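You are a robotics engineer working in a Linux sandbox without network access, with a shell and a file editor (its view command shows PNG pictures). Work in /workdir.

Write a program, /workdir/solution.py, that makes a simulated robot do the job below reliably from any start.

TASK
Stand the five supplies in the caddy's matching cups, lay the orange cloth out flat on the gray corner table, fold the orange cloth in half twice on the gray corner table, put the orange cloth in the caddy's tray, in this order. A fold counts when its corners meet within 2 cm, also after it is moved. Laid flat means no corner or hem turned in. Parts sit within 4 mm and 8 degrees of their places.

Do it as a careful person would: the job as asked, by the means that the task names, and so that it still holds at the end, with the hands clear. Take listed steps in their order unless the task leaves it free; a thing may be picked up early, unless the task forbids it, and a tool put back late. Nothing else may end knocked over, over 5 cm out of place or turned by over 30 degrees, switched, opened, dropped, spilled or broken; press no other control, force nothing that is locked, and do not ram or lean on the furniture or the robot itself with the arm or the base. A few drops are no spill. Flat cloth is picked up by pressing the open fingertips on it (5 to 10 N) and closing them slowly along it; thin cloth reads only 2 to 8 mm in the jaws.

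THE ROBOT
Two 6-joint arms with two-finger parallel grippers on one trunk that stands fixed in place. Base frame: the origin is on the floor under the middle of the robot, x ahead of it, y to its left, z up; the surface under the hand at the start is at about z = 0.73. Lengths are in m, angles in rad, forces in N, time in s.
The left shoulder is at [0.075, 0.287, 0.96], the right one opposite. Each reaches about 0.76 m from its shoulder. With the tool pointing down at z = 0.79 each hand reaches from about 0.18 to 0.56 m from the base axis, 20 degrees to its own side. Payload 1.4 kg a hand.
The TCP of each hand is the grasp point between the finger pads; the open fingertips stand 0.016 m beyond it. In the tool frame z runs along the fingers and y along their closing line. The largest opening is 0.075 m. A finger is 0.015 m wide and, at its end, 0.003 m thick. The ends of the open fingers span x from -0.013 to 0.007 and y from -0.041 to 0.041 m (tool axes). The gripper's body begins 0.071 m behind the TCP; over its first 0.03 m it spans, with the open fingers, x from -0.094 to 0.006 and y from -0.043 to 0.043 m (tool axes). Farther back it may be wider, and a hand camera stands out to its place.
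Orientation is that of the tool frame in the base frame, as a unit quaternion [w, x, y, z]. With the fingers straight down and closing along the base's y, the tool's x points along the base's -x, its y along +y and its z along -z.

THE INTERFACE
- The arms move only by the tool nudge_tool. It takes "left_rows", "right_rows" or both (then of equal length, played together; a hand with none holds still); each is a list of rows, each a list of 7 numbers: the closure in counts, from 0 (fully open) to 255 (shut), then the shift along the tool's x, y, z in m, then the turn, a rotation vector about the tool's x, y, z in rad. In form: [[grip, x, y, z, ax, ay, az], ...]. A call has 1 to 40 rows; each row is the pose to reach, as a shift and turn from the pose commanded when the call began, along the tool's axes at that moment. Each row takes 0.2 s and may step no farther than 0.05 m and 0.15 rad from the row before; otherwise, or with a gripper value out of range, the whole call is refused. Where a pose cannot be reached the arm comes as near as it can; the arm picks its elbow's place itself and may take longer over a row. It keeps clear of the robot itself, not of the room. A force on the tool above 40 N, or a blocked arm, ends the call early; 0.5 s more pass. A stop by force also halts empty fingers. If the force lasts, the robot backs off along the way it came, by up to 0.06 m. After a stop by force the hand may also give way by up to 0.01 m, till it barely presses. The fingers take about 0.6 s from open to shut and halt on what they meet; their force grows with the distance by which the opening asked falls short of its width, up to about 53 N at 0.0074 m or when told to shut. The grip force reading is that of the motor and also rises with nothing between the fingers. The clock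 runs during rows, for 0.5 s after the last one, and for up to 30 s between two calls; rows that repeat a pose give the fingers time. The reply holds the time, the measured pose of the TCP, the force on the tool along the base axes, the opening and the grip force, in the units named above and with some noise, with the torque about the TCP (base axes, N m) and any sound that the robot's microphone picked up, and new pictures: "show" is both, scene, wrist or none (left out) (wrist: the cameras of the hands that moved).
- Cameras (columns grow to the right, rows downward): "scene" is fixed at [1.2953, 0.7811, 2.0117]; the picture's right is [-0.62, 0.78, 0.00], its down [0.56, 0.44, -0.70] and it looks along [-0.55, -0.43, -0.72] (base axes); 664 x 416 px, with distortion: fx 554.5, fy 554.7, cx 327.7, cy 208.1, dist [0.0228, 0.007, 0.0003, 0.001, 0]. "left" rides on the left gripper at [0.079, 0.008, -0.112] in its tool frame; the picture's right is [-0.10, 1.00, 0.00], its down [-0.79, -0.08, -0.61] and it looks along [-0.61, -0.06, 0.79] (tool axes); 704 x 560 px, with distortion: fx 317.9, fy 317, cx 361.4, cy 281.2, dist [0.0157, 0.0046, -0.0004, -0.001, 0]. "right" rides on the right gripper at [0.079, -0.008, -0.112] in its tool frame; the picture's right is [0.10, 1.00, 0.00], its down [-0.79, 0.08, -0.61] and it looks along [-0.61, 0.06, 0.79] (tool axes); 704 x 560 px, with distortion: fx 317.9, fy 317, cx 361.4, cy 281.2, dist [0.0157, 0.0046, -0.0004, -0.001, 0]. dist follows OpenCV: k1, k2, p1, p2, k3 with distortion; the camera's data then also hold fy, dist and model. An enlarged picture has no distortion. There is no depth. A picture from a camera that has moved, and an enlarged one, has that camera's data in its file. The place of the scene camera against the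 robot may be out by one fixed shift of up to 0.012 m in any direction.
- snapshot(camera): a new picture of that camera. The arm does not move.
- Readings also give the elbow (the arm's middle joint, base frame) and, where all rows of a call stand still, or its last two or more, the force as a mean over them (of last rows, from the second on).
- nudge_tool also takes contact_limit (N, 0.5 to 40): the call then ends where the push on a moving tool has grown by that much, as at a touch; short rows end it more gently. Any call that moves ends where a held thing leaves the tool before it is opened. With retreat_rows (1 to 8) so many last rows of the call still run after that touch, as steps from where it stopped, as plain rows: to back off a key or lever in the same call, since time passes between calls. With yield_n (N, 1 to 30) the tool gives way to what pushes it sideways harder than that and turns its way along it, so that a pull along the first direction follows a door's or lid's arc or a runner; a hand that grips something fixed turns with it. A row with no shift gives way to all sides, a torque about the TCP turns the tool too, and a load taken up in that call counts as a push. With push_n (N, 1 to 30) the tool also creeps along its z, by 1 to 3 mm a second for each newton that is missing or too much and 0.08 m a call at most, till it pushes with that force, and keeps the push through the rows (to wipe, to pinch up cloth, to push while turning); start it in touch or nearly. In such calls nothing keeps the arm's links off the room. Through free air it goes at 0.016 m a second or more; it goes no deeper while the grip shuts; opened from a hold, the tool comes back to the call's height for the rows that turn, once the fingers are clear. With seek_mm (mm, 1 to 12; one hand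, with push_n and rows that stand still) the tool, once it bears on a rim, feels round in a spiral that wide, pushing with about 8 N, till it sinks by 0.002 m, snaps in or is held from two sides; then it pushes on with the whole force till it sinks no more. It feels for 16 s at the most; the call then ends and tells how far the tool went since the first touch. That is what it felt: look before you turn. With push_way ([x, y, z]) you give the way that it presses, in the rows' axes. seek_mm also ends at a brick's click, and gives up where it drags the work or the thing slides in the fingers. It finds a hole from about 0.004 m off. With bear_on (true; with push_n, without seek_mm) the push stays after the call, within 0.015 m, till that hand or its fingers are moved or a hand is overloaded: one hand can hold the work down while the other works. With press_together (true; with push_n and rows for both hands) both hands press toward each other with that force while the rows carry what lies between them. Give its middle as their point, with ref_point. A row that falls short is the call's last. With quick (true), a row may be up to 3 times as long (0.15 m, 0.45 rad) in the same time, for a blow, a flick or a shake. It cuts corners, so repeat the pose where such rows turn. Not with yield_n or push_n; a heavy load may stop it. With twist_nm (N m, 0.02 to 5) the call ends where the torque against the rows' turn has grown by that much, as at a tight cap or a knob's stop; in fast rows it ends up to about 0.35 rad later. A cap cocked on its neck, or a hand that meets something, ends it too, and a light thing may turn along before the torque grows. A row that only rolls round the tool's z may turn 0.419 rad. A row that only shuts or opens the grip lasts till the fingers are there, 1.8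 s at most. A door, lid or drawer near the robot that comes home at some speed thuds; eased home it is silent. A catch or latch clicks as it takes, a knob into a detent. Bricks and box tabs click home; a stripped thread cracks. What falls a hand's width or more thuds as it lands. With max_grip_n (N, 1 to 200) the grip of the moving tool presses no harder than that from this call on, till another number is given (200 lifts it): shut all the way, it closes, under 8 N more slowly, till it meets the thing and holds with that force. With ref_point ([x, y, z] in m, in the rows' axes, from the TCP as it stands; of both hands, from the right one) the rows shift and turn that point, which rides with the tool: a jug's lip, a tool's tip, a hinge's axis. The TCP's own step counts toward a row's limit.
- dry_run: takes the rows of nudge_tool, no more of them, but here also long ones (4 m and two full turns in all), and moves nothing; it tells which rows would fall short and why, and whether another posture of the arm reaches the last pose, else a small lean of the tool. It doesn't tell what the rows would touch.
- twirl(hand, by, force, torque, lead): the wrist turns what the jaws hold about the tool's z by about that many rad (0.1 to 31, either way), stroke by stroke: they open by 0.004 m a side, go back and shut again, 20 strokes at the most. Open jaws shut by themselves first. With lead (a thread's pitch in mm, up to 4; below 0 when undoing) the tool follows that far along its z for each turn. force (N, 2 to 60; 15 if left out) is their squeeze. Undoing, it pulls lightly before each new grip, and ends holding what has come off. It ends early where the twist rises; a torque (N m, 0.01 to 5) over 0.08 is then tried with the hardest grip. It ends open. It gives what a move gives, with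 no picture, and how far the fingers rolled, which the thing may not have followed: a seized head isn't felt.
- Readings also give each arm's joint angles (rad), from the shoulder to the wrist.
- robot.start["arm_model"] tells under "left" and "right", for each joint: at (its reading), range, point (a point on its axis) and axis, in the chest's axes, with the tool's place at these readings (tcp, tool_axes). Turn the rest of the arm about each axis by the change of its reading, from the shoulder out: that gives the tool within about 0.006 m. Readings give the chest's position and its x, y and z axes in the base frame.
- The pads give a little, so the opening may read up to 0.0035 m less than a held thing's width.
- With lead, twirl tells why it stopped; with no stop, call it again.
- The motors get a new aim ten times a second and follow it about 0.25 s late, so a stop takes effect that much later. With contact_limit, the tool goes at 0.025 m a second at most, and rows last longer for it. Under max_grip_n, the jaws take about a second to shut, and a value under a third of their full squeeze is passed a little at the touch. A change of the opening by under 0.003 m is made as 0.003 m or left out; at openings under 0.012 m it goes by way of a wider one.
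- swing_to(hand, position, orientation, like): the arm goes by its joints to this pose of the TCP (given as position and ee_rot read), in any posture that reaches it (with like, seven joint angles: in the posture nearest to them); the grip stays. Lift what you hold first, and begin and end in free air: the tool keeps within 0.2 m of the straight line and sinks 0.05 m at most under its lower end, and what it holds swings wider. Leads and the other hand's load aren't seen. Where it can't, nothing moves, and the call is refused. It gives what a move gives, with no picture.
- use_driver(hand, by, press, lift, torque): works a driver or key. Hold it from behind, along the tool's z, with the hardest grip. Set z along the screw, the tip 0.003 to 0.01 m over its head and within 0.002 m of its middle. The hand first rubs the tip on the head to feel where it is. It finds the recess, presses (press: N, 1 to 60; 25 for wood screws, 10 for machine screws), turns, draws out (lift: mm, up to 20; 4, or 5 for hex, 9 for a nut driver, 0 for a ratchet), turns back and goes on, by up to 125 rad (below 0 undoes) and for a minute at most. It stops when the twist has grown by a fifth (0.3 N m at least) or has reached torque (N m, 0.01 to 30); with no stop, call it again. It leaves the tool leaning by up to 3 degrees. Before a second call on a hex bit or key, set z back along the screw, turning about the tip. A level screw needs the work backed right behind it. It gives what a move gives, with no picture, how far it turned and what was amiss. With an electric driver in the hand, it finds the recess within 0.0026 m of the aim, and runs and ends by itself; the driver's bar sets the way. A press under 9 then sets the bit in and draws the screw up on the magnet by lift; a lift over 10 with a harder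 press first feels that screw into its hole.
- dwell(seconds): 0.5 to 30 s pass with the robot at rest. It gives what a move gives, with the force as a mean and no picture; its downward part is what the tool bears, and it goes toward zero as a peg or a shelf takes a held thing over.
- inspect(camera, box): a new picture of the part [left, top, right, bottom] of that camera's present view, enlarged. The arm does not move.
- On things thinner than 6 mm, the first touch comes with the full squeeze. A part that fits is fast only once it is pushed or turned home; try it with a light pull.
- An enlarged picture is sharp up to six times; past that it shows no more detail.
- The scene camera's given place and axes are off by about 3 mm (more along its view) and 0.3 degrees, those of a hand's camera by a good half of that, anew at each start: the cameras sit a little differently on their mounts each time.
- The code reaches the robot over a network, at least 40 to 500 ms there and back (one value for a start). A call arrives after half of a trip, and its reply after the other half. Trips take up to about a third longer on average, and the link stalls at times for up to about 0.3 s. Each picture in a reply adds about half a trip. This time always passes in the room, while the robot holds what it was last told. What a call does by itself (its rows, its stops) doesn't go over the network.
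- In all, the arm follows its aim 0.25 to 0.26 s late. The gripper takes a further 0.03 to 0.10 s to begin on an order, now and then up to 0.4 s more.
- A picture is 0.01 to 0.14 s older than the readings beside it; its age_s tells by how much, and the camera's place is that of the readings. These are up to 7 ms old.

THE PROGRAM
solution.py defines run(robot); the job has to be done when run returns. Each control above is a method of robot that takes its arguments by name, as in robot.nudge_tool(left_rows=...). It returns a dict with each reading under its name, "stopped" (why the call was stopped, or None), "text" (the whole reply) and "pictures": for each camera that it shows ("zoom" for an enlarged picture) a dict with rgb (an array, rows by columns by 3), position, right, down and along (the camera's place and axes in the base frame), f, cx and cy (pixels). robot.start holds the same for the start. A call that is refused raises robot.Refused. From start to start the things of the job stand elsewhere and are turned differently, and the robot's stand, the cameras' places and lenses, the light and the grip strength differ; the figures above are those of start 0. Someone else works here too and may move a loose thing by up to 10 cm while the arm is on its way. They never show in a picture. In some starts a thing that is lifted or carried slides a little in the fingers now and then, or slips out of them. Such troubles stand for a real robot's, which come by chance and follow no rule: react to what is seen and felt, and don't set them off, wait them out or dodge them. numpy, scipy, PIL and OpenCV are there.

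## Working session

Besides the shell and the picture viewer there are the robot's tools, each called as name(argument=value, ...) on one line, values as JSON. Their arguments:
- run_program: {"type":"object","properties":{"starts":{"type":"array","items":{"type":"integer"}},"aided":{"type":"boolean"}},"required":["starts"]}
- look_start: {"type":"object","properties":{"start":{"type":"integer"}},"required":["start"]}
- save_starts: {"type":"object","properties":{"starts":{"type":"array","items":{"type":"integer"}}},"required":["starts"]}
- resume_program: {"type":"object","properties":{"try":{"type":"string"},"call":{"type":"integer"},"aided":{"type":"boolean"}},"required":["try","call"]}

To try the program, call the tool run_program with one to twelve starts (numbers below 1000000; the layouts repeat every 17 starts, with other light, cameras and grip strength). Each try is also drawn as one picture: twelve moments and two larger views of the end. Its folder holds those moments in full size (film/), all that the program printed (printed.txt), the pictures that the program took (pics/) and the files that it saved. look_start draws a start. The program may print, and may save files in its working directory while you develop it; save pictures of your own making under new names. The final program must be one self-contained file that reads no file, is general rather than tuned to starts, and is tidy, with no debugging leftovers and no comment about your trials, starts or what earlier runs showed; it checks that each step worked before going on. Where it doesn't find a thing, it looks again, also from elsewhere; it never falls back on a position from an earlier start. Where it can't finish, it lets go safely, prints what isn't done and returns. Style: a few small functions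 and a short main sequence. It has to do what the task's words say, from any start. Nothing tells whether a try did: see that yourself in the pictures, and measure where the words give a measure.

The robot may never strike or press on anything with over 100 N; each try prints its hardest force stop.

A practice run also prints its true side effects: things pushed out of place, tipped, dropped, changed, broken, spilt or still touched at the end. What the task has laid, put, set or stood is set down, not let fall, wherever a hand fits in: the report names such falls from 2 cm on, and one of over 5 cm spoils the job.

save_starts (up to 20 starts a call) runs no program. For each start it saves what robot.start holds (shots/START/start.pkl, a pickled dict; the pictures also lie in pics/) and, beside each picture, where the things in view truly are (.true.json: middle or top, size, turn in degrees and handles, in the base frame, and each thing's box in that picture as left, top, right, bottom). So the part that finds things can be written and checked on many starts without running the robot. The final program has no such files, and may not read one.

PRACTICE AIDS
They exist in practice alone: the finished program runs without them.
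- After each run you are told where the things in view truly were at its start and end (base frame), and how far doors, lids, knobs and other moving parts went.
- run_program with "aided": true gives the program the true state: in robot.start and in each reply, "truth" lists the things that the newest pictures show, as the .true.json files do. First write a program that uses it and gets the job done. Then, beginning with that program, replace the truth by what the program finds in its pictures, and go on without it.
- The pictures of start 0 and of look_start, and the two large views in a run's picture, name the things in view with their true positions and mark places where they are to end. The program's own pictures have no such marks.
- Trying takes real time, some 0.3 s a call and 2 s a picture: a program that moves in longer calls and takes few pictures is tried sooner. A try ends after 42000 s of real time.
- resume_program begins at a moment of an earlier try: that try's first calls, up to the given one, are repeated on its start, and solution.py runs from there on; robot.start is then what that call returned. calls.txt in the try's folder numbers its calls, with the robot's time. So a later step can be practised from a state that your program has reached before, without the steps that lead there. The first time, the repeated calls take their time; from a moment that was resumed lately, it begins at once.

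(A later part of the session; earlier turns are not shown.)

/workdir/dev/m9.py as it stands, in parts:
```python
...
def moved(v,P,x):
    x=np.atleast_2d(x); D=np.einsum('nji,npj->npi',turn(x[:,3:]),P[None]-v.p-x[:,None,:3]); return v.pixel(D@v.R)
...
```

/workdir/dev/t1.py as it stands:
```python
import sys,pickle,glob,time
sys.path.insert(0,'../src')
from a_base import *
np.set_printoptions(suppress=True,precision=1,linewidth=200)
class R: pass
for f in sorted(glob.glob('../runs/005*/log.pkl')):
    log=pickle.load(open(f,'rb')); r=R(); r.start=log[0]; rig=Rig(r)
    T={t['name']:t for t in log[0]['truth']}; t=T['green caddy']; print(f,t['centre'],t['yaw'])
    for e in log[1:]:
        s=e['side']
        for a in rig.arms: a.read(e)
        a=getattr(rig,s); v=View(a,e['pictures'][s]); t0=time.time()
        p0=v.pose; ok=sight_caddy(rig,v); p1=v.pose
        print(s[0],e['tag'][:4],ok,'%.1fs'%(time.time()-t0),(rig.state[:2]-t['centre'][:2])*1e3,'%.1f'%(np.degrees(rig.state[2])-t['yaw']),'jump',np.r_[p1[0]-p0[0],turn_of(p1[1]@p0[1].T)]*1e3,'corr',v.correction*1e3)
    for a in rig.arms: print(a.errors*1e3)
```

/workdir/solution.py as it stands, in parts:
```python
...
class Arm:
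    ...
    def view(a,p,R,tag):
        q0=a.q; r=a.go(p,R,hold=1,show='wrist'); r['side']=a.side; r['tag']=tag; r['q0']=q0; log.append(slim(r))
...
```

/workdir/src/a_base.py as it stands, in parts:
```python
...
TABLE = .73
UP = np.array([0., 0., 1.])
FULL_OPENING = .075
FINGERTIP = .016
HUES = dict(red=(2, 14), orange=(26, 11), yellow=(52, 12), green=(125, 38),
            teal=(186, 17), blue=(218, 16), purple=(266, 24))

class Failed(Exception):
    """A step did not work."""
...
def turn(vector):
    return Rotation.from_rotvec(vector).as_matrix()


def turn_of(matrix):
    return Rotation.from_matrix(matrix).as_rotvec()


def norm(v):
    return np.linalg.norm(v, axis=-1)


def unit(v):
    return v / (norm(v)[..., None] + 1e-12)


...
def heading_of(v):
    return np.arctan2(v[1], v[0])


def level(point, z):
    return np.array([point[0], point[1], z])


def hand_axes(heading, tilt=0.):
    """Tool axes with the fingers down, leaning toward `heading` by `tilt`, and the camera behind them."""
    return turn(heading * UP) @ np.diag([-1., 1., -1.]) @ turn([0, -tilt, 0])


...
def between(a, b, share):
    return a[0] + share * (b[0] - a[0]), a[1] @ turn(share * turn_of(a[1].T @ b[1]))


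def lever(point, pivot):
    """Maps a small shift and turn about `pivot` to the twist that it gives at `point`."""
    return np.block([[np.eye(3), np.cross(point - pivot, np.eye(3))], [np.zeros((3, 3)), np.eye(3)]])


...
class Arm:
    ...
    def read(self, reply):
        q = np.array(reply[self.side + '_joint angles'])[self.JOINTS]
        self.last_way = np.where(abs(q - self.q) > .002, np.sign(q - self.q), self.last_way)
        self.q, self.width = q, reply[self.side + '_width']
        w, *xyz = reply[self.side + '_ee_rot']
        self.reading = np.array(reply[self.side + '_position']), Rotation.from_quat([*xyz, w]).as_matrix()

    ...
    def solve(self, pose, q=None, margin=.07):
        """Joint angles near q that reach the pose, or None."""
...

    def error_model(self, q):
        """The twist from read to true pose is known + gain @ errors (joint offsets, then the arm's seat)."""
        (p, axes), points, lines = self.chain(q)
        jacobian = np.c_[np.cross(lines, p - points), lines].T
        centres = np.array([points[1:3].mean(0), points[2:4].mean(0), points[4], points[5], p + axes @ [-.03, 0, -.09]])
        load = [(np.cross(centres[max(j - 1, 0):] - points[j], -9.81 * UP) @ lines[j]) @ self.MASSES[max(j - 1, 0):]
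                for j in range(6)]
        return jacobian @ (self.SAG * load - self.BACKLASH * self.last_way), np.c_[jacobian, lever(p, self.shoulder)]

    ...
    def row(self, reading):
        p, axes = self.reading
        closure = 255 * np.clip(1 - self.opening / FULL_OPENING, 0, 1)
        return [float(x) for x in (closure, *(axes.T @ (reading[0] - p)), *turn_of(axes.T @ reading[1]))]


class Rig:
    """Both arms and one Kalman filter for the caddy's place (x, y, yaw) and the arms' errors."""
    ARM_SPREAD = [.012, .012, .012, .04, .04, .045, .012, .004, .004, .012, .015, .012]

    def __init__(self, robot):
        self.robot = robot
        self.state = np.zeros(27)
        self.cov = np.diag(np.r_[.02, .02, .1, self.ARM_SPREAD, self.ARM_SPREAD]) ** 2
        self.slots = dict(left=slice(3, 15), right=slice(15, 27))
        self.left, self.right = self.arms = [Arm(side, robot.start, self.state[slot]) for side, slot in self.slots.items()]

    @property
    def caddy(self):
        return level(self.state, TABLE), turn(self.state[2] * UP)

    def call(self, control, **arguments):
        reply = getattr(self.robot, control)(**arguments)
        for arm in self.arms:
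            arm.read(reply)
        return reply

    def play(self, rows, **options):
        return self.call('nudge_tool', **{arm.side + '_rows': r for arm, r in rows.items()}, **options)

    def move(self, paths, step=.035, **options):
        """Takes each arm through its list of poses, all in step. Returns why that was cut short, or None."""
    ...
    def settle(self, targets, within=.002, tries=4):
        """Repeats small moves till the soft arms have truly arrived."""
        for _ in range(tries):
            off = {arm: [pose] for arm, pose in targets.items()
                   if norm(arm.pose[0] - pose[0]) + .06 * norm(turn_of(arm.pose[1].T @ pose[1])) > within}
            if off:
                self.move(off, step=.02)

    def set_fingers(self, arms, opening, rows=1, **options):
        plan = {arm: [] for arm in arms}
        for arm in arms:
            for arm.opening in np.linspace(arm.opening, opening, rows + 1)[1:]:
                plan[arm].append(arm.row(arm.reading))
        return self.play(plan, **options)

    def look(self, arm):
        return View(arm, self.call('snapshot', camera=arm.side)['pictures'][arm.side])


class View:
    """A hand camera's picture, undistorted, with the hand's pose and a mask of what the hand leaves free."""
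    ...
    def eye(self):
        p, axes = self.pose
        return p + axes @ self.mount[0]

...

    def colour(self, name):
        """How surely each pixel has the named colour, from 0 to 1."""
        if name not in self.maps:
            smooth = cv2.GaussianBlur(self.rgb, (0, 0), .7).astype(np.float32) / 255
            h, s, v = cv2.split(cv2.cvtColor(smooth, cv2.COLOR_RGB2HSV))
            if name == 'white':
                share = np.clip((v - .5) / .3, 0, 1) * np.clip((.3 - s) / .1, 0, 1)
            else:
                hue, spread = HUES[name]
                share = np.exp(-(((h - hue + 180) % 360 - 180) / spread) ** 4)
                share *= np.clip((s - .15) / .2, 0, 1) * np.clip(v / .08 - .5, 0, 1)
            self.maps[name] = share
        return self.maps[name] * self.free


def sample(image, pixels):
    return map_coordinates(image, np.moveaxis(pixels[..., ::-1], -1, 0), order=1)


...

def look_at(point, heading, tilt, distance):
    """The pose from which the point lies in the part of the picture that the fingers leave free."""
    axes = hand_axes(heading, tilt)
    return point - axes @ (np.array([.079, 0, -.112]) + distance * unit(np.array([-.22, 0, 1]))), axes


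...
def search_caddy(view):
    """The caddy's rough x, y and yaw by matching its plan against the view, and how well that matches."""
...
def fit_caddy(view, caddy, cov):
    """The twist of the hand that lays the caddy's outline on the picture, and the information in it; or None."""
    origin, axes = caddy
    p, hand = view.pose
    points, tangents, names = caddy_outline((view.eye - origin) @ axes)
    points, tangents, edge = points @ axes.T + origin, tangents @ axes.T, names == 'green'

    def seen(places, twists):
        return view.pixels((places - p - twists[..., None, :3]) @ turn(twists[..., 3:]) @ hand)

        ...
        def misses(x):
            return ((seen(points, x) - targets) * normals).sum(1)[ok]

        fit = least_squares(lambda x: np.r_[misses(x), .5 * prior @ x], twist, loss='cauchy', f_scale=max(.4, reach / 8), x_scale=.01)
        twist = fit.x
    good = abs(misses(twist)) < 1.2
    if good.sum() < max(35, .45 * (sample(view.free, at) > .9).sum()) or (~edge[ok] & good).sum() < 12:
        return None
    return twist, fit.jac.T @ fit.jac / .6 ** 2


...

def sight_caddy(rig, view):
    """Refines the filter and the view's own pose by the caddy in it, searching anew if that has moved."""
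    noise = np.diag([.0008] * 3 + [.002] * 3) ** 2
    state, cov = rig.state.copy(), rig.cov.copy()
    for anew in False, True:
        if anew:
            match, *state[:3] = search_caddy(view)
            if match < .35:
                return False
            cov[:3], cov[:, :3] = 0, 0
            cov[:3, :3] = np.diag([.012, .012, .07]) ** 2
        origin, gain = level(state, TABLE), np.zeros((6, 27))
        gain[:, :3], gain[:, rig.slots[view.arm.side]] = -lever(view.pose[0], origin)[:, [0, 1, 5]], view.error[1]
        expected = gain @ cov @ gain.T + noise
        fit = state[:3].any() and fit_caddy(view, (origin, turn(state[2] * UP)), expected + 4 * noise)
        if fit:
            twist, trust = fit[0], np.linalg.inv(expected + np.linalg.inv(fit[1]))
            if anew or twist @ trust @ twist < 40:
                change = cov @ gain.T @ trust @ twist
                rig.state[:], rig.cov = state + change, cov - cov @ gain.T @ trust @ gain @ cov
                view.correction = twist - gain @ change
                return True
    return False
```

```bash
cd /workdir/src; python3 - <<'E'
s=open('a_base.py').read()
s=s.replace("""    ARM_SPREAD = [.012, .012, .012, .04, .04, .045, .012, .004, .004, .012, .015, .012]
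""","""    ARM_SPREAD = [.012, .012, .012, .04, .04, .045, .015, .01, .006, .012, .018, .012]
""")
s=s.replace("""in self.slots.items()]

""","""in self.slots.items()]
        for arm in self.arms:  # the tool's position, unlike its axes, is read to some millimetres
            self.update(self.gain(arm, arm.error_model(arm.q)[1])[:3], np.zeros(3), np.eye(3) * .006 ** 2)

    def gain(self, arm, part):
        whole = np.zeros((6, 27))
        whole[:, self.slots[arm.side]] = part
        return whole

    def update(self, gain, surprise, noise):
        blend = self.cov @ gain.T @ np.linalg.inv(gain @ self.cov @ gain.T + noise)
        self.state += blend @ surprise
        self.cov -= blend @ gain @ self.cov
        return gain @ blend @ surprise

""",1)
i=s.index('def sight_caddy')
s=s[:i]+'''def sight_caddy(rig, view):
    """Refines the filter and the view's own pose by the caddy in it, searching anew if that has moved."""
    noise = np.diag([.001] * 3 + [.0025] * 3) ** 2
    place, cov = rig.state[:3], rig.cov.copy()
    for anew in (False, True) if place.any() else (True,):
        if anew:
            match, *place = search_caddy(view)
            if match < .5:
                return False
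            cov[:3], cov[:, :3] = 0, 0
            cov[:3, :3] = np.diag([.012, .012, .07]) ** 2
        origin, gain = level(place, TABLE), rig.gain(view.arm, view.error[1])
        gain[:, :3] = -lever(view.pose[0], origin)[:, [0, 1, 5]]
        expected = gain @ cov @ gain.T + noise
        fit = fit_caddy(view, (origin, turn(place[2] * UP)), expected + 4 * noise)
        if fit and (anew or fit[0] @ np.linalg.solve(expected + fit[1], fit[0]) < 40):
            rig.state[:3], rig.cov = place, cov
            view.correction = fit[0] - rig.update(gain, fit[0], noise + fit[1])
            return True
    return False


def visit(rig, arm, poses):
    """Takes the arm to the first of the poses that it can reach; tells whether there was one."""
    for pose in poses:
        if min(pose[0][0], (pose[0] + pose[1] @ CAMERA)[0] + .03) > .21 and arm.can_follow([arm.pose, pose]):
            rig.move({arm: [pose, pose]}, step=.045)
            return True
    return False


def park(rig, *arms):
    """Raises the hands and takes them to their own sides."""
    homes = {arm: (np.array([.28, 1.4 * arm.shoulder[1], 1.02]), hand_axes(0)) for arm in arms}
    rig.move({arm: [(level(arm.pose[0], max(arm.pose[0][2], .96)), arm.pose[1]), homes[arm]] for arm in arms}, step=.045)


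def calibrate(rig, arm):
    """Views the caddy from several sides, till its place and this arm's errors are known."""
    sightings = 0
    for swing, tilt, shift in (0, .2, 0), (.9, .15, .15), (-.9, .15, -.15), (0, .6, .3), (.5, .45, -.3), (-.5, .45, 0), (0, 0, 0):
        point = rig.caddy[0] if rig.state[:3].any() else np.array([.42, -.18 + shift, TABLE])
        heading = heading_of(point - arm.shoulder)
        if visit(rig, arm, (look_at(point, heading + swing * less, tilt + more, .37)
                            for less in (1, .6) for more in (0, .2, -.2, -.4, .4))):
            sightings += sight_caddy(rig, rig.look(arm))
        if sightings == 4:
            return
    if sightings < 2:
        raise Failed('the caddy was not found')
'''
s=s.replace("return twist, fit.jac.T @ fit.jac / .6 ** 2","return twist, .6 ** 2 * np.linalg.inv(fit.jac.T @ fit.jac)").replace("and the information in it; or None","and its covariance; or None")
s=s.replace("FINGERTIP = .016\n","FINGERTIP = .016\nCAMERA = np.array([.079, 0, -.112])\n")
s=s.replace('''def look_at(point, heading, tilt, distance):
    """The pose from which the point lies in the part of the picture that the fingers leave free."""
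    axes = hand_axes(heading, tilt)
    return point - axes @ (np.array([.079, 0, -.112]) + distance * unit(np.array([-.22, 0, 1]))), axes
''','''def look_at(point, heading, tilt, distance, lead=.28):
    """The pose from which the point is seen `lead` rad ahead of the fingers' direction."""
    axes = hand_axes(heading, tilt)
    return point - axes @ (CAMERA + distance * np.array([-np.sin(lead), 0, np.cos(lead)])), axes
''')
s=s.replace('''    def error_model(self, q):''','''    def can_follow(self, poses, q=None):
        """Whether straight moves through the poses stay in reach."""
        q = self.solve(poses[0], q, 0)
        for a, b in zip(poses, poses[1:]):
            count = 1 + int(norm(b[0] - a[0]) / .08 + norm(turn_of(a[1].T @ b[1])) / .5)
            for k in range(count):
                q = q if q is None else self.solve(between(a, b, (k + 1) / count), q)
        return q is not None

    def error_model(self, q):''')
s=s.replace('''    def colour(self, name):''','''    def ground(self, pixels, z=TABLE):
        """Where the pixels' rays meet the level plane at height z."""
        rays = np.c_[pixels, np.ones(len(pixels))] @ (self.pose[1] @ self.mount[1] @ np.linalg.inv(self.lens)).T
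        return self.eye + rays * (z - self.eye[2]) / np.minimum(rays[:, 2:], -.05)

    def colour(self, name):''')
s=s.replace("share *= np.clip((s - .15) / .2, 0, 1) *","share *= np.clip((s - (.4 if name == 'orange' else .15)) / .2, 0, 1) *")
open('a_base.py','w').write(s)
E
cat > ../dev/dbg.py <<'E'

# ---- dev helpers
import os,pickle,time
np.set_printoptions(suppress=True,precision=3,linewidth=200)
START=int(os.getcwd().split('start')[-1]) if 'start' in os.getcwd() else 0
DBG=dict(n=0)
def tr(r,name): return next((t for t in r.get('truth',[]) if t['name']==name),None)
def zoom(rig,c,rad,name):
    robot=rig.robot
    if 's' not in DBG: DBG['s']=robot.start['pictures']['scene'] if 'scene' in robot.start.get('pictures',{}) else robot.snapshot(camera='scene')['pictures']['scene']
    p=DBG['s']; d=np.array(c)-p['position']; z=d@p['along']; u=np.array([p['f']*(d@p['right'])/z+p['cx'],p['f']*(d@p['down'])/z+p['cy']]); w=rad*p['f']/z
    H,W=p['rgb'].shape[:2]; u=np.clip(u,[w*1.3,w*.82],[W-1-w*1.3,H-1-w*.82])
    r=robot.inspect(camera='scene',box=[int(b) for b in(u[0]-w*1.3,u[1]-w*.82,u[0]+w*1.3,u[1]+w*.82)])
    DBG['n']+=1; cv2.imwrite('z%02d_%s.jpg'%(DBG['n'],name),r['pictures']['zoom']['rgb'][...,::-1]); return r
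def keep(view,name):
    DBG['n']+=1; cv2.imwrite('z%02d_%s.jpg'%(DBG['n'],name),view.rgb[...,::-1])
def gaps(r):
    t=tr(r,'orange cloth')
    if not t: return None
    C=np.array(t['own_corners']); return [int(1e3*norm(C[i]-C[j])) for i,j in((0,1),(2,3),(1,2),(0,3),(0,2),(1,3))]
E
cat > ../dev/exp4.py <<'E'

def cloth_outline(view):
    outlines,_=cv2.findContours(np.uint8(view.colour('orange')>.5),cv2.RETR_EXTERNAL,cv2.CHAIN_APPROX_NONE)
    px=max(outlines,key=cv2.contourArea)[:,0].astype(float)
    return view.ground(px,TABLE+.002), sample(cv2.erode(view.free,np.ones((7,7),np.uint8)),px)>0
def quad(P):
    box=cv2.boxPoints(cv2.minAreaRect(np.float32(P[:,:2]*1000)))/1000; c=box.mean(0)
    u,v=unit(box[1]-box[0]),unit(box[2]-box[1])
    if abs(u[0])<abs(v[0]): u,v=v,u
    u*=np.sign(u[0]); v*=np.sign(v[1])
    return np.array([P[np.argmax(P[:,:2]@(a*u+b*v))] for a,b in((-1,-1),(1,-1),(1,1),(-1,1))])  # NR FR FL NL
def survey(rig,c,name):
    L=rig.left; rig.set_fingers([L],0)
    visit(rig,L,(look_at(c,h,t,.45,.42) for t in(0,.15,-.15,.3) for h in(0,.5,-.5,1,-1)))
    r=rig.call('snapshot',camera='left'); v=View(L,r['pictures']['left']); keep(v,name)
    C=quad(cloth_outline(v)[0]); print(name,'sides',(1e3*norm(C-np.roll(C,-1,0))).round(),'gaps',gaps(r),'t',r['t'])
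    return C
def tip_pose(p,heading,tilt,h=0):
    R=hand_axes(heading,tilt); return level(p,TABLE+h)-R@[.005 if tilt>.1 else -.002,0,FINGERTIP],R
def pinch(rig,S,opening,force=7):
    arms=list(S); rig.set_fingers(arms,opening)
    rig.move({a:[tip_pose(*S[a],.12),tip_pose(*S[a],.02)] for a in arms}); rig.settle({a:tip_pose(*S[a],.015) for a in arms},.003,3)
    for a in arms:
        st=rig.move({a:[tip_pose(*S[a],-.012)]},step=.004,contact_limit=4)
        print(' touch',a.side[0],bool(st),((a.pose[0]-tip_pose(*S[a])[0])*1e3).round(1),end='')
    w=[float(x) for x in arms[0].pose[1].T@-UP]
    rig.set_fingers(arms,opening,3,push_n=force,push_way=w)
    r=rig.set_fingers(arms,0,10,push_n=force,push_way=w); r=rig.set_fingers(arms,0,2)
    print(' shut',[(a.width,((a.pose[0]-tip_pose(*S[a])[0])*1e3).round().tolist()) for a in arms])
def drape(rig,S,centre,rot,drag,name,H=.18,travel=.21):
    R_,L_=rig.right,rig.left; arms=[R_,L_]; mid=(S[R_][0]+S[L_][0])/2; half=(S[L_][0]-S[R_][0])/2; half=half-unit(half)*.003
    def at(c,r,h): return {a:tip_pose(c+s*turn(r*UP)@half,S[a][1]+r,S[a][2],h) for a,s in((R_,-1),(L_,1))}
    def go(L,**k): return rig.move({a:[x[a] for x in L] for a in arms},**k)
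    go([at(mid,0,H)],step=.02); zoom(rig,mid+[0,0,.05],.25,name+'_up')
    d=unit(np.cross(UP,turn(rot*UP)@half))*drag; st=centre-d*travel
    go([at(mid+(st-mid)*k,rot*k,H) for k in(.25,.5,.75,1,1)],step=.025)
    go([at(st+d*travel*k,rot,h) for k,h in((.3,H-.045),(.9,.02),(1,.008))],step=.015)
    rig.settle(at(centre,rot,.005),.004,1)
    rig.set_fingers(arms,.025,4); go([at(centre+d*.005,rot,.1)],step=.02)
def run(robot):
    k=START//17; rig=Rig(robot); R_,L_=rig.right,rig.left; t0=time.time()
    across,opening,inset=[(0,.04,.015),(0,.025,.015),(1,.04,.025),(1,.025,.017),(1,.04,.008),(0,.06,.015)][k%6]
    print('variant',across,opening,inset)
    rig.set_fingers(rig.arms,0); park(rig,L_,R_); calibrate(rig,R_); park(rig,R_); calibrate(rig,L_)
    C=survey(rig,np.array([.44,.3,TABLE]),'flat')
    a,b=(C[0]+C[1])/2,(C[2]+C[3])/2; v=unit(b-a); h=heading_of(v)
    S={R_:(a+v*inset,h-across*np.pi/2,.3*(1-across)),L_:(b-v*inset,h-across*np.pi/2,.3*(1-across))}
    if across: S[R_]=(a+v*inset-0*v,h-np.pi/2,0)
    if not across: S[L_]=(b-v*inset,h,0); S[R_]=(a+v*inset,h,.2)
    pinch(rig,S,opening)
    if across: drape(rig,S,np.array([.29,.2,TABLE]),np.pi/2-h,1,'f1'); c=[.36,.2,TABLE]
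    else: drape(rig,S,np.array([.40,.02,TABLE]),-h,-1,'f1'); c=[.40,.1,TABLE]
    park(rig,R_); C=survey(rig,np.array(c),'one')
    if across:
        a,b=(C[0]+C[3])/2,(C[1]+C[2])/2; v=unit(b-a); h=heading_of(v)
        S={R_:(a+v*inset,h+np.pi/2,0),L_:(b-v*inset,h+np.pi/2,0)}
        pinch(rig,S,opening); drape(rig,S,np.array([.30,.12,TABLE]),np.pi/2-h,1,'f2')
    else:
        a,b=(C[0]+C[1])/2,(C[2]+C[3])/2; v=unit(b-a); h=heading_of(v)
        S={R_:(a+v*inset,h,.68),L_:(b-v*inset,h-np.pi,.68)}
        pinch(rig,S,opening); drape(rig,S,np.array([.30,.12,TABLE]),np.pi/2-h,1,'f2')
    park(rig,R_); C=survey(rig,np.array([.37,.12,TABLE]),'two'); zoom(rig,C.mean(0),.14,'end'); print('real',time.time()-t0)
E
cd ..; cat src/a_base.py dev/dbg.py dev/exp4.py > solution.py; cd dev; sed -i 's/from a_base/from a_base/' t1.py; python3 t1.py | awk 'NR%24<6 || NR%24>22' | cut -c1-150 | head -30
```

```text
../runs/005_start1/log.pkl [0.437, -0.204, 0.742] -76.0
l clot True 0.8s [-22.    6.6] -2.8 jump [ -7.4  10.   13.6  26.5 -82.2 -43.2] corr [-4.9  1.5  8.1  7.9  1.2  3.1]
r surv True 0.4s [-1.4  7.4] 0.1 jump [ -3.7   2.4   5.9 -28.3  -2.7 -33.3] corr [-0.3  0.3  1.  -1.4  0.3 -0.4]
r surv True 0.4s [-1.  7.] 0.0 jump [ 0.3  4.1  0.7 -5.2  1.4 -2.5] corr [ 0.4  2.4  0.8 -7.8  1.6 -1.6]
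r surv False 0.8s [-1.  7.] 0.0 jump [0. 0. 0. 0. 0. 0.] corr [0. 0. 0. 0. 0. 0.]
l cadd True 0.4s [0.6 6.3] 0.4 jump [-0.   0.  -0.4 -3.7 -0.3 -0.8] corr [-0.   0.  -0.3 -3.3 -0.2 -0.7]
[ -1.9   0.3   2.  -67.1   8.2   3.7 -18.8   3.8   0.9   6.2 -18.6   1.9]
[  4.7   9.7  -4.3 -14.   29.   37.9  -2.7   5.    0.6   3.1 -17.6   4.7]
../runs/005_start11/log.pkl [0.324, -0.187, 0.742] -94.0
l clot False 0.6s [-324.  187.] 94.0 jump [0. 0. 0. 0. 0. 0.] corr [0. 0. 0. 0. 0. 0.]
r surv False 0.6s [-324.  187.] 94.0 jump [0. 0. 0. 0. 0. 0.] corr [0. 0. 0. 0. 0. 0.]
r surv False 0.6s [-324.  187.] 94.0 jump [0. 0. 0. 0. 0. 0.] corr [0. 0. 0. 0. 0. 0.]
l cadd True 0.4s [-3.  -0.8] -0.4 jump [-0.4  0.7 -1.5  0.8  4.5 -0.9] corr [-0.3  0.5 -1.   0.8  3.6 -0.7]
l cadd True 0.4s [-3.  -0.8] -0.4 jump [-0.2 -0.9 -0.4 -0.7 -2.5 -2.8] corr [-0.1 -0.8 -0.4 -0.6 -1.9 -2.4]
[  4.   10.8   9.1  17.7   2.3   1.8   6.1  -0.4  -2.9   3.9 -34.2  -4. ]
[  7.6  -3.1  -0.8 -37.7  60.1 -18.5 -11.5   3.5   4.5   2.   -1.6   7.6]
../runs/005_start2/log.pkl [0.367, -0.24, 0.742] -72.0
l clot False 0.6s [-367.  240.] 72.0 jump [0. 0. 0. 0. 0. 0.] corr [0. 0. 0. 0. 0. 0.]
r surv True 0.8s [-4.7  6.5] 0.8 jump [ -2.6  -1.5   2.5  14.2 -67.3  25.2] corr [-0.3 -0.1  0.1  0.  -0.6 -0.1]
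l cadd True 0.4s [-3.9  2.3] 1.0 jump [-0.8  2.   0.8  3.3  1.7  6.5] corr [0.1 1.5 0.7 1.2 1.2 3.8]
l cadd True 0.4s [-3.8  2.2] 1.0 jump [-0.7  2.2  0.5  4.1  4.1 -0.6] corr [-0.3  1.5  0.8  3.8  3.4 -0.8]
l cadd True 0.4s [-3.7  2.2] 1.0 jump [-2.9  2.2  4.   4.9  2.9 -1.2] corr [-2.7  2.1  4.   5.1  2.6 -0.4]
[  2.3   0.3  -2.3  45.   38.6   4.9   2.   -3.1  -1.8   2.4 -18.4  -2.3]
[  0.4   8.7  -4.1 -35.  -42.  -29.3 -10.8  -3.5   1.6  -2.  -18.9   0.4]
../runs/005_start5/log.pkl [0.367, -0.172, 0.742] -87.0
l clot False 0.6s [-367.  172.] 87.0 jump [0. 0. 0. 0. 0. 0.] corr [0. 0. 0. 0. 0. 0.]
l cadd True 0.4s [-0.1 -4.5] -0.3 jump [-0.8  0.1  1.8  3.9 -0.9  2.8] corr [-0.8  0.1  1.5  3.6 -0.5  2.4]
l cadd True 0.4s [-0.2 -4.5] -0.3 jump [ 0.2  0.4  0.1  3.4 -0.   2.4] corr [ 0.1  0.3  0.1  2.8 -0.2  2.2]
l cadd True 0.4s [-0.1 -4.5] -0.3 jump [ 0.2  0.9  0.1 -1.9 -2.5 -2.3] corr [ 0.1  0.8 -0.  -1.6 -1.9 -2.1]
l cadd True 0.4s [-0.1 -4.5] -0.3 jump [-2.9  2.1  6.9  6.9 -1.8  3.9] corr [-2.9  2.1  6.5  7.2 -1.8  3.6]
```

```bash
cd /workdir; sed -i 's/if match < .5:/if match < .3:/' src/a_base.py; cat src/a_base.py dev/dbg.py dev/exp4.py > solution.py; python3 -c "import solution"
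```

```text
(no output)
```

run_program(starts=[3,20,37,54,71,88], aided=true)

```text
start 3: the program crashed; ended at 6 s after 4 calls; force stops 0; side effects: none; picture: runs/006_start3/film.png
truly, at the start (base frame, m): green caddy middle [0.33, -0.234, 0.742], turned -78.0 degrees; alcohol bottle middle [0.491, -0.486, 0.748], turned -91.0 degrees; glue stick middle [0.31, -0.553, 0.778], turned -151.0 degrees; grease jar middle [0.21, -0.584, 0.756], turned 16.0 degrees; needle tube middle [0.299, -0.495, 0.773], turned -94.0 degrees; oil bottle middle [0.336, -0.634, 0.74], turned -4.0 degrees; orange cloth middle [0.435, 0.264, 0.731], its own corners [[0.356, 0.471, 0.731], [0.233, 0.195, 0.731], [0.508, 0.066, 0.731], [0.63, 0.342, 0.733]], 100% lying open; gray corner table top [0.42, -0.191, 0.73], turned -90.0 degrees; caddy's tray top [0.296, -0.241, 0.734], turned -78.0 degrees; supplies board middle [0.299, -0.495, 0.736], turned -94.0 degrees; teal t-shirt middle [0.493, -0.696, 0.772], its own corners (two of the hem, then the upper outer ends) [[0.398, -0.706, 0.732], [0.515, -0.683, 0.731], [0.399, -0.77, 0.74], [0.417, -0.633, 0.733]], the middle of its top edge [0.577, -0.749, 0.74], 11% lying open
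truly, at the end (base frame, m): green caddy middle [0.33, -0.234, 0.742], turned -78.0 degrees; alcohol bottle middle [0.491, -0.486, 0.748], turned -91.0 degrees; glue stick middle [0.31, -0.553, 0.778], turned -151.0 degrees; grease jar middle [0.21, -0.584, 0.756], turned 16.0 degrees; needle tube middle [0.299, -0.495, 0.773], turned -94.0 degrees; oil bottle middle [0.336, -0.634, 0.74], turned -4.0 degrees; orange cloth middle [0.435, 0.264, 0.731], its own corners [[0.356, 0.471, 0.731], [0.233, 0.195, 0.731], [0.508, 0.066, 0.731], [0.63, 0.342, 0.733]], 100% lying open; gray corner table top [0.42, -0.191, 0.73], turned -90.0 degrees; caddy's tray top [0.296, -0.241, 0.734], turned -78.0 degrees; supplies board middle [0.299, -0.495, 0.736], turned -94.0 degrees
variant 0 0.04 0.015
Traceback (most recent call last):
  File "solution.py", line 531, in run
    rig.set_fingers(rig.arms,0); park(rig,L_,R_); calibrate(rig,R_); park(rig,R_); calibrate(rig,L_)
                                                  ~~~~~~~~~^^^^^^^^
  File "solution.py", line 463, in calibrate
    sightings += sight_caddy(rig, rig.look(arm))
                                  ~~~~~~~~^^^^^
  File "solution.py", line 243, in look
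    return View(arm, self.call('snapshot', camera=arm.side)['pictures'][arm.side])
                     ~~~~~~~~~^^^^^^^^^^^^^^^^^^^^^^^^^^^^^
  File "solution.py", line 207, in call
    arm.read(reply)
    ~~~~~~~~^^^^^^^
  File "solution.py", line 106, in read
    q = np.array(reply[self.side + '_joint angles'])[self.JOINTS]
                 ~~~~~^^^^^^^^^^^^^^^^^^^^^^^^^^^^^
KeyError: 'left_joint angles'

start 20: the program crashed; ended at 8 s after 4 calls; force stops 0; side effects: none; picture: runs/006_start20/film.png
truly, at the start (base frame, m): green caddy middle [0.33, -0.234, 0.742], turned -78.0 degrees; alcohol bottle middle [0.491, -0.486, 0.748], turned -91.0 degrees; glue stick middle [0.31, -0.553, 0.778], turned -151.0 degrees; grease jar middle [0.21, -0.584, 0.756], turned 16.0 degrees; needle tube middle [0.299, -0.495, 0.773], turned -94.0 degrees; oil bottle middle [0.336, -0.634, 0.74], turned -4.0 degrees; orange cloth middle [0.435, 0.264, 0.731], its own corners [[0.356, 0.471, 0.731], [0.233, 0.195, 0.731], [0.508, 0.066, 0.731], [0.63, 0.342, 0.733]], 100% lying open; gray corner table top [0.42, -0.191, 0.73], turned -90.0 degrees; caddy's tray top [0.296, -0.241, 0.734], turned -78.0 degrees; supplies board middle [0.299, -0.495, 0.736], turned -94.0 degrees; teal t-shirt middle [0.493, -0.696, 0.772], its own corners (two of the hem, then the upper outer ends) [[0.398, -0.706, 0.732], [0.515, -0.683, 0.731], [0.399, -0.77, 0.74], [0.417, -0.633, 0.733]], the middle of its top edge [0.577, -0.749, 0.74], 11% lying open
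truly, at the end (base frame, m): green caddy middle [0.33, -0.234, 0.742], turned -78.0 degrees; alcohol bottle middle [0.491, -0.486, 0.748], turned -91.0 degrees; glue stick middle [0.31, -0.553, 0.778], turned -151.0 degrees; grease jar middle [0.21, -0.584, 0.756], turned 16.0 degrees; needle tube middle [0.299, -0.495, 0.773], turned -94.0 degrees; oil bottle middle [0.336, -0.634, 0.74], turned -4.0 degrees; orange cloth middle [0.435, 0.264, 0.731], its own corners [[0.356, 0.471, 0.731], [0.233, 0.195, 0.731], [0.508, 0.066, 0.731], [0.63, 0.342, 0.733]], 100% lying open; gray corner table top [0.42, -0.191, 0.73], turned -90.0 degrees; caddy's tray top [0.296, -0.241, 0.734], turned -78.0 degrees; supplies board middle [0.299, -0.495, 0.736], turned -94.0 degrees
variant 0 0.025 0.015
Traceback (most recent call last):
  File "solution.py", line 531, in run
    rig.set_fingers(rig.arms,0); park(rig,L_,R_); calibrate(rig,R_); park(rig,R_); calibrate(rig,L_)
                                                  ~~~~~~~~~^^^^^^^^
  File "solution.py", line 463, in calibrate
    sightings += sight_caddy(rig, rig.look(arm))
                                  ~~~~~~~~^^^^^
  File "solution.py", line 243, in look
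    return View(arm, self.call('snapshot', camera=arm.side)['pictures'][arm.side])
                     ~~~~~~~~~^^^^^^^^^^^^^^^^^^^^^^^^^^^^^
  File "solution.py", line 207, in call
    arm.read(reply)
    ~~~~~~~~^^^^^^^
  File "solution.py", line 106, in read
    q = np.array(reply[self.side + '_joint angles'])[self.JOINTS]
                 ~~~~~^^^^^^^^^^^^^^^^^^^^^^^^^^^^^
KeyError: 'left_joint angles'

start 37: the program crashed; ended at 6 s after 4 calls; force stops 0; side effects: none; picture: runs/006_start37/film.png
truly, at the start (base frame, m): green caddy middle [0.33, -0.234, 0.742], turned -78.0 degrees; alcohol bottle middle [0.491, -0.486, 0.748], turned -91.0 degrees; glue stick middle [0.31, -0.553, 0.778], turned -151.0 degrees; grease jar middle [0.21, -0.584, 0.756], turned 16.0 degrees; needle tube middle [0.299, -0.495, 0.773], turned -94.0 degrees; oil bottle middle [0.336, -0.634, 0.74], turned -4.0 degrees; orange cloth middle [0.435, 0.264, 0.731], its own corners [[0.356, 0.471, 0.731], [0.233, 0.195, 0.731], [0.508, 0.066, 0.731], [0.63, 0.342, 0.733]], 100% lying open; gray corner table top [0.42, -0.191, 0.73], turned -90.0 degrees; caddy's tray top [0.296, -0.241, 0.734], turned -78.0 degrees; supplies board middle [0.299, -0.495, 0.736], turned -94.0 degrees; teal t-shirt middle [0.493, -0.696, 0.772], its own corners (two of the hem, then the upper outer ends) [[0.398, -0.706, 0.732], [0.515, -0.683, 0.731], [0.399, -0.77, 0.74], [0.417, -0.633, 0.733]], the middle of its top edge [0.577, -0.749, 0.74], 11% lying open
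truly, at the end (base frame, m): green caddy middle [0.33, -0.234, 0.742], turned -78.0 degrees; alcohol bottle middle [0.491, -0.486, 0.748], turned -91.0 degrees; glue stick middle [0.31, -0.553, 0.778], turned -151.0 degrees; grease jar middle [0.21, -0.584, 0.756], turned 16.0 degrees; needle tube middle [0.299, -0.495, 0.773], turned -94.0 degrees; oil bottle middle [0.336, -0.634, 0.74], turned -4.0 degrees; orange cloth middle [0.435, 0.264, 0.731], its own corners [[0.356, 0.471, 0.731], [0.233, 0.195, 0.731], [0.508, 0.066, 0.731], [0.63, 0.342, 0.733]], 100% lying open; gray corner table top [0.42, -0.191, 0.73], turned -90.0 degrees; caddy's tray top [0.296, -0.241, 0.734], turned -78.0 degrees; supplies board middle [0.299, -0.495, 0.736], turned -94.0 degrees
variant 1 0.04 0.025
Traceback (most recent call last):
  File "solution.py", line 531, in run
    rig.set_fingers(rig.arms,0); park(rig,L_,R_); calibrate(rig,R_); park(rig,R_); calibrate(rig,L_)
                                                  ~~~~~~~~~^^^^^^^^
  File "solution.py", line 463, in calibrate
    sightings += sight_caddy(rig, rig.look(arm))
                                  ~~~~~~~~^^^^^
  File "solution.py", line 243, in look
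    return View(arm, self.call('snapshot', camera=arm.side)['pictures'][arm.side])
                     ~~~~~~~~~^^^^^^^^^^^^^^^^^^^^^^^^^^^^^
  File "solution.py", line 207, in call
    arm.read(reply)
    ~~~~~~~~^^^^^^^
  File "solution.py", line 106, in read
    q = np.array(reply[self.side + '_joint angles'])[self.JOINTS]
                 ~~~~~^^^^^^^^^^^^^^^^^^^^^^^^^^^^^
KeyError: 'left_joint angles'

start 54: the program crashed; ended at 6 s after 4 calls; force stops 0; side effects: none; picture: runs/006_start54/film.png
truly, at the start (base frame, m): green caddy middle [0.33, -0.234, 0.742], turned -78.0 degrees; alcohol bottle middle [0.491, -0.486, 0.748], turned -91.0 degrees; glue stick middle [0.31, -0.553, 0.778], turned -151.0 degrees; grease jar middle [0.21, -0.584, 0.756], turned 16.0 degrees; needle tube middle [0.299, -0.495, 0.773], turned -94.0 degrees; oil bottle middle [0.336, -0.634, 0.74], turned -4.0 degrees; orange cloth middle [0.435, 0.264, 0.731], its own corners [[0.356, 0.471, 0.731], [0.233, 0.195, 0.731], [0.508, 0.066, 0.731], [0.63, 0.342, 0.733]], 100% lying open; gray corner table top [0.42, -0.191, 0.73], turned -90.0 degrees; caddy's tray top [0.296, -0.241, 0.734], turned -78.0 degrees; supplies board middle [0.299, -0.495, 0.736], turned -94.0 degrees; teal t-shirt middle [0.493, -0.696, 0.772], its own corners (two of the hem, then the upper outer ends) [[0.398, -0.706, 0.732], [0.515, -0.683, 0.731], [0.399, -0.77, 0.74], [0.417, -0.633, 0.733]], the middle of its top edge [0.577, -0.749, 0.74], 11% lying open
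truly, at the end (base frame, m): green caddy middle [0.33, -0.234, 0.742], turned -78.0 degrees; alcohol bottle middle [0.491, -0.486, 0.748], turned -91.0 degrees; glue stick middle [0.31, -0.553, 0.778], turned -151.0 degrees; grease jar middle [0.21, -0.584, 0.756], turned 16.0 degrees; needle tube middle [0.299, -0.495, 0.773], turned -94.0 degrees; oil bottle middle [0.336, -0.634, 0.74], turned -4.0 degrees; orange cloth middle [0.435, 0.264, 0.731], its own corners [[0.356, 0.471, 0.731], [0.233, 0.195, 0.731], [0.508, 0.066, 0.731], [0.63, 0.342, 0.733]], 100% lying open; gray corner table top [0.42, -0.191, 0.73], turned -90.0 degrees; caddy's tray top [0.296, -0.241, 0.734], turned -78.0 degrees; supplies board middle [0.299, -0.495, 0.736], turned -94.0 degrees
variant 1 0.025 0.017
Traceback (most recent call last):
  File "solution.py", line 531, in run
    rig.set_fingers(rig.arms,0); park(rig,L_,R_); calibrate(rig,R_); park(rig,R_); calibrate(rig,L_)
                                                  ~~~~~~~~~^^^^^^^^
  File "solution.py", line 463, in calibrate
    sightings += sight_caddy(rig, rig.look(arm))
                                  ~~~~~~~~^^^^^
  File "solution.py", line 243, in look
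    return View(arm, self.call('snapshot', camera=arm.side)['pictures'][arm.side])
                     ~~~~~~~~~^^^^^^^^^^^^^^^^^^^^^^^^^^^^^
  File "solution.py", line 207, in call
    arm.read(reply)
    ~~~~~~~~^^^^^^^
  File "solution.py", line 106, in read
    q = np.array(reply[self.side + '_joint angles'])[self.JOINTS]
                 ~~~~~^^^^^^^^^^^^^^^^^^^^^^^^^^^^^
KeyError: 'left_joint angles'

start 71: the program crashed; ended at 6 s after 4 calls; force stops 0; side effects: none; picture: runs/006_start71/film.png
truly, at the start (base frame, m): green caddy middle [0.33, -0.234, 0.742], turned -78.0 degrees; alcohol bottle middle [0.491, -0.486, 0.748], turned -91.0 degrees; glue stick middle [0.31, -0.553, 0.778], turned -151.0 degrees; grease jar middle [0.21, -0.584, 0.756], turned 16.0 degrees; needle tube middle [0.299, -0.495, 0.773], turned -94.0 degrees; oil bottle middle [0.336, -0.634, 0.74], turned -4.0 degrees; orange cloth middle [0.435, 0.264, 0.731], its own corners [[0.356, 0.471, 0.731], [0.233, 0.195, 0.731], [0.508, 0.066, 0.731], [0.63, 0.342, 0.733]], 100% lying open; gray corner table top [0.42, -0.191, 0.73], turned -90.0 degrees; caddy's tray top [0.296, -0.241, 0.734], turned -78.0 degrees; supplies board middle [0.299, -0.495, 0.736], turned -94.0 degrees; teal t-shirt middle [0.493, -0.696, 0.772], its own corners (two of the hem, then the upper outer ends) [[0.398, -0.706, 0.732], [0.515, -0.683, 0.731], [0.399, -0.77, 0.74], [0.417, -0.633, 0.733]], the middle of its top edge [0.577, -0.749, 0.74], 11% lying open
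truly, at the end (base frame, m): green caddy middle [0.33, -0.234, 0.742], turned -78.0 degrees; alcohol bottle middle [0.491, -0.486, 0.748], turned -91.0 degrees; glue stick middle [0.31, -0.553, 0.778], turned -151.0 degrees; grease jar middle [0.21, -0.584, 0.756], turned 16.0 degrees; needle tube middle [0.299, -0.495, 0.773], turned -94.0 degrees; oil bottle middle [0.336, -0.634, 0.74], turned -4.0 degrees; orange cloth middle [0.435, 0.264, 0.731], its own corners [[0.356, 0.471, 0.731], [0.233, 0.195, 0.731], [0.508, 0.066, 0.731], [0.63, 0.342, 0.733]], 100% lying open; gray corner table top [0.42, -0.191, 0.73], turned -90.0 degrees; caddy's tray top [0.296, -0.241, 0.734], turned -78.0 degrees; supplies board middle [0.299, -0.495, 0.736], turned -94.0 degrees
variant 1 0.04 0.008
Traceback (most recent call last):
  File "solution.py", line 531, in run
    rig.set_fingers(rig.arms,0); park(rig,L_,R_); calibrate(rig,R_); park(rig,R_); calibrate(rig,L_)
                                                  ~~~~~~~~~^^^^^^^^
  File "solution.py", line 463, in calibrate
    sightings += sight_caddy(rig, rig.look(arm))
                                  ~~~~~~~~^^^^^
  File "solution.py", line 243, in look
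    return View(arm, self.call('snapshot', camera=arm.side)['pictures'][arm.side])
                     ~~~~~~~~~^^^^^^^^^^^^^^^^^^^^^^^^^^^^^
  File "solution.py", line 207, in call
    arm.read(reply)
    ~~~~~~~~^^^^^^^
  File "solution.py", line 106, in read
    q = np.array(reply[self.side + '_joint angles'])[self.JOINTS]
                 ~~~~~^^^^^^^^^^^^^^^^^^^^^^^^^^^^^
KeyError: 'left_joint angles'

start 88: the program crashed; ended at 6 s after 4 calls; force stops 0; side effects: none; picture: runs/006_start88/film.png
truly, at the start (base frame, m): green caddy middle [0.33, -0.234, 0.742], turned -78.0 degrees; alcohol bottle middle [0.491, -0.486, 0.748], turned -91.0 degrees; glue stick middle [0.31, -0.553, 0.778], turned -151.0 degrees; grease jar middle [0.21, -0.584, 0.756], turned 16.0 degrees; needle tube middle [0.299, -0.495, 0.773], turned -94.0 degrees; oil bottle middle [0.336, -0.634, 0.74], turned -4.0 degrees; orange cloth middle [0.435, 0.264, 0.731], its own corners [[0.356, 0.471, 0.731], [0.233, 0.195, 0.731], [0.508, 0.066, 0.731], [0.63, 0.342, 0.733]], 100% lying open; gray corner table top [0.42, -0.191, 0.73], turned -90.0 degrees; caddy's tray top [0.296, -0.241, 0.734], turned -78.0 degrees; supplies board middle [0.299, -0.495, 0.736], turned -94.0 degrees; teal t-shirt middle [0.493, -0.696, 0.772], its own corners (two of the hem, then the upper outer ends) [[0.398, -0.706, 0.732], [0.515, -0.683, 0.731], [0.399, -0.77, 0.74], [0.417, -0.633, 0.733]], the middle of its top edge [0.577, -0.749, 0.74], 11% lying open
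truly, at the end (base frame, m): green caddy middle [0.33, -0.234, 0.742], turned -78.0 degrees; alcohol bottle middle [0.491, -0.486, 0.748], turned -91.0 degrees; glue stick middle [0.31, -0.553, 0.778], turned -151.0 degrees; grease jar middle [0.21, -0.584, 0.756], turned 16.0 degrees; needle tube middle [0.299, -0.495, 0.773], turned -94.0 degrees; oil bottle middle [0.336, -0.634, 0.74], turned -4.0 degrees; orange cloth middle [0.435, 0.264, 0.731], its own corners [[0.356, 0.471, 0.731], [0.233, 0.195, 0.731], [0.508, 0.066, 0.731], [0.63, 0.342, 0.733]], 100% lying open; gray corner table top [0.42, -0.191, 0.73], turned -90.0 degrees; caddy's tray top [0.296, -0.241, 0.734], turned -78.0 degrees; supplies board middle [0.299, -0.495, 0.736], turned -94.0 degrees
variant 0 0.06 0.015
Traceback (most recent call last):
  File "solution.py", line 531, in run
    rig.set_fingers(rig.arms,0); park(rig,L_,R_); calibrate(rig,R_); park(rig,R_); calibrate(rig,L_)
                                                  ~~~~~~~~~^^^^^^^^
  File "solution.py", line 463, in calibrate
    sightings += sight_caddy(rig, rig.look(arm))
                                  ~~~~~~~~^^^^^
  File "solution.py", line 243, in look
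    return View(arm, self.call('snapshot', camera=arm.side)['pictures'][arm.side])
                     ~~~~~~~~~^^^^^^^^^^^^^^^^^^^^^^^^^^^^^
  File "solution.py", line 207, in call
    arm.read(reply)
    ~~~~~~~~^^^^^^^
  File "solution.py", line 106, in read
    q = np.array(reply[self.side + '_joint angles'])[self.JOINTS]
                 ~~~~~^^^^^^^^^^^^^^^^^^^^^^^^^^^^^
KeyError: 'left_joint angles'
```

```bash
cd /workdir; python3 - <<'E'
s=open('src/a_base.py').read()
s=s.replace("""        return View(arm, self.call('snapshot', camera=arm.side)['pictures'][arm.side])""","""        return View(arm, self.play({arm: [arm.row(arm.reading)]}, show='wrist')['pictures'][arm.side])""")
open('src/a_base.py','w').write(s)
s=open('dev/exp4.py').read()
s=s.replace("r=rig.call('snapshot',camera='left');","r=rig.play({L:[L.row(L.reading)]},show='wrist');")
open('dev/exp4.py','w').write(s)
E
cat src/a_base.py dev/dbg.py dev/exp4.py > solution.py; python3 -c "import solution"
```

```text
(no output)
```

run_program(starts=[3], aided=true)

```text
start 3: the program crashed; ended at 83 s after 50 calls; force stops 0; side effects: none; picture: runs/007_start3/film.png
truly, at the start (base frame, m): green caddy middle [0.33, -0.234, 0.742], turned -78.0 degrees; alcohol bottle middle [0.491, -0.486, 0.748], turned -91.0 degrees; glue stick middle [0.31, -0.553, 0.778], turned -151.0 degrees; grease jar middle [0.21, -0.584, 0.756], turned 16.0 degrees; needle tube middle [0.299, -0.495, 0.773], turned -94.0 degrees; oil bottle middle [0.336, -0.634, 0.74], turned -4.0 degrees; orange cloth middle [0.435, 0.264, 0.731], its own corners [[0.356, 0.471, 0.731], [0.233, 0.195, 0.731], [0.508, 0.066, 0.731], [0.63, 0.342, 0.733]], 100% lying open; gray corner table top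 [0.42, -0.191, 0.73], turned -90.0 degrees; caddy's tray top [0.296, -0.241, 0.734], turned -78.0 degrees; supplies board middle [0.299, -0.495, 0.736], turned -94.0 degrees; teal t-shirt middle [0.493, -0.696, 0.772], its own corners (two of the hem, then the upper outer ends) [[0.398, -0.706, 0.732], [0.515, -0.683, 0.731], [0.399, -0.77, 0.74], [0.417, -0.633, 0.733]], the middle of its top edge [0.577, -0.749, 0.74], 11% lying open
truly, at the end (base frame, m): green caddy middle [0.33, -0.234, 0.742], turned -78.0 degrees; alcohol bottle middle [0.491, -0.486, 0.748], turned -91.0 degrees; glue stick middle [0.31, -0.553, 0.778], turned -151.0 degrees; grease jar middle [0.21, -0.584, 0.756], turned 16.0 degrees; needle tube middle [0.299, -0.495, 0.773], turned -94.0 degrees; oil bottle middle [0.336, -0.634, 0.74], turned -4.0 degrees; orange cloth middle [0.435, 0.264, 0.731], its own corners [[0.359, 0.471, 0.731], [0.233, 0.196, 0.731], [0.508, 0.066, 0.731], [0.629, 0.344, 0.733]], 100% lying open; gray corner table top [0.42, -0.191, 0.73], turned -90.0 degrees; caddy's tray top [0.296, -0.241, 0.734], turned -78.0 degrees
variant 0 0.04 0.015
flat sides [298. 294. 295. 299.] gaps [302, 301, 303, 302, 432, 423] t 43.8
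 touch r True [ -6.7 -21.3  38.6] touch l True [-1.6 -0.2 21.4] shut [(0.0, [-5.0, -18.0, 1.0]), (0.0, [2.0, -3.0, -1.0])]
one sides [322. 304. 245. 152.] gaps [302, 303, 304, 298, 431, 422] t 77.3
Traceback (most recent call last):
  File "solution.py", line 548, in run
    pinch(rig,S,opening); drape(rig,S,np.array([.30,.12,TABLE]),np.pi/2-h,1,'f2')
    ~~~~~^^^^^^^^^^^^^^^
  File "solution.py", line 511, in pinch
    st=rig.move({a:[tip_pose(*S[a],-.012)]},step=.004,contact_limit=4)
  File "solution.py", line 222, in move
    stopped = self.play({arm: [arm.row(r) for r in track[first:first + 36]] for arm, track in tracks.items()},
              ~~~~~~~~~^^^^^^^^^^^^^^^^^^^^^^^^^^^^^^^^^^^^^^^^^^^^^^^^^^^^^^^^^^^^^^^^^^^^^^^^^^^^^^^^^^^^^^^
  File "solution.py", line 211, in play
    return self.call('nudge_tool', **{arm.side + '_rows': r for arm, r in rows.items()}, **options)
           ~~~~~~~~~^^^^^^^^^^^^^^^^^^^^^^^^^^^^^^^^^^^^^^^^^^^^^^^^^^^^^^^^^^^^^^^^^^^^^^^^^^^^^^^
  File "solution.py", line 205, in call
    reply = getattr(self.robot, control)(**arguments)
Refused: row 1 steps farther than a row can; nothing moved
```

```bash
cd /workdir; cut -c1-220 runs/007_start3/calls.txt | tail -36; ls runs/007_start3
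```

```text
14 30.5 s nudge_tool
15 31.3 s nudge_tool
16 34.1 s nudge_tool
17 34.9 s nudge_tool
18 37.2 s nudge_tool
19 38.0 s nudge_tool
20 39.3 s nudge_tool
21 43.0 s nudge_tool
22 43.8 s nudge_tool
23 44.9 s nudge_tool
24 49.1 s nudge_tool
25 50.8 s nudge_tool
26 51.6 s nudge_tool
27 52.9 s nudge_tool
28 54.4 s nudge_tool
29 56.6 s nudge_tool
30 57.8 s nudge_tool
31 63.4 s nudge_tool
32 64.4 s nudge_tool
33 65.8 s nudge_tool
34 66.1 s inspect
35 67.2 s nudge_tool
36 70.0 s nudge_tool
37 71.0 s nudge_tool
38 72.4 s nudge_tool
39 73.3 s nudge_tool
40 74.1 s nudge_tool
41 75.1 s nudge_tool
42 76.5 s nudge_tool
43 77.3 s nudge_tool
44 78.4 s nudge_tool
45 79.2 s nudge_tool
46 80.0 s nudge_tool
47 80.8 s nudge_tool
48 81.6 s nudge_tool
49 82.5 s nudge_tool
calls.txt
film
film.png
pics
printed.txt
solution.py
z01_flat.jpg
z02_f1_up.jpg
z03_one.jpg
```

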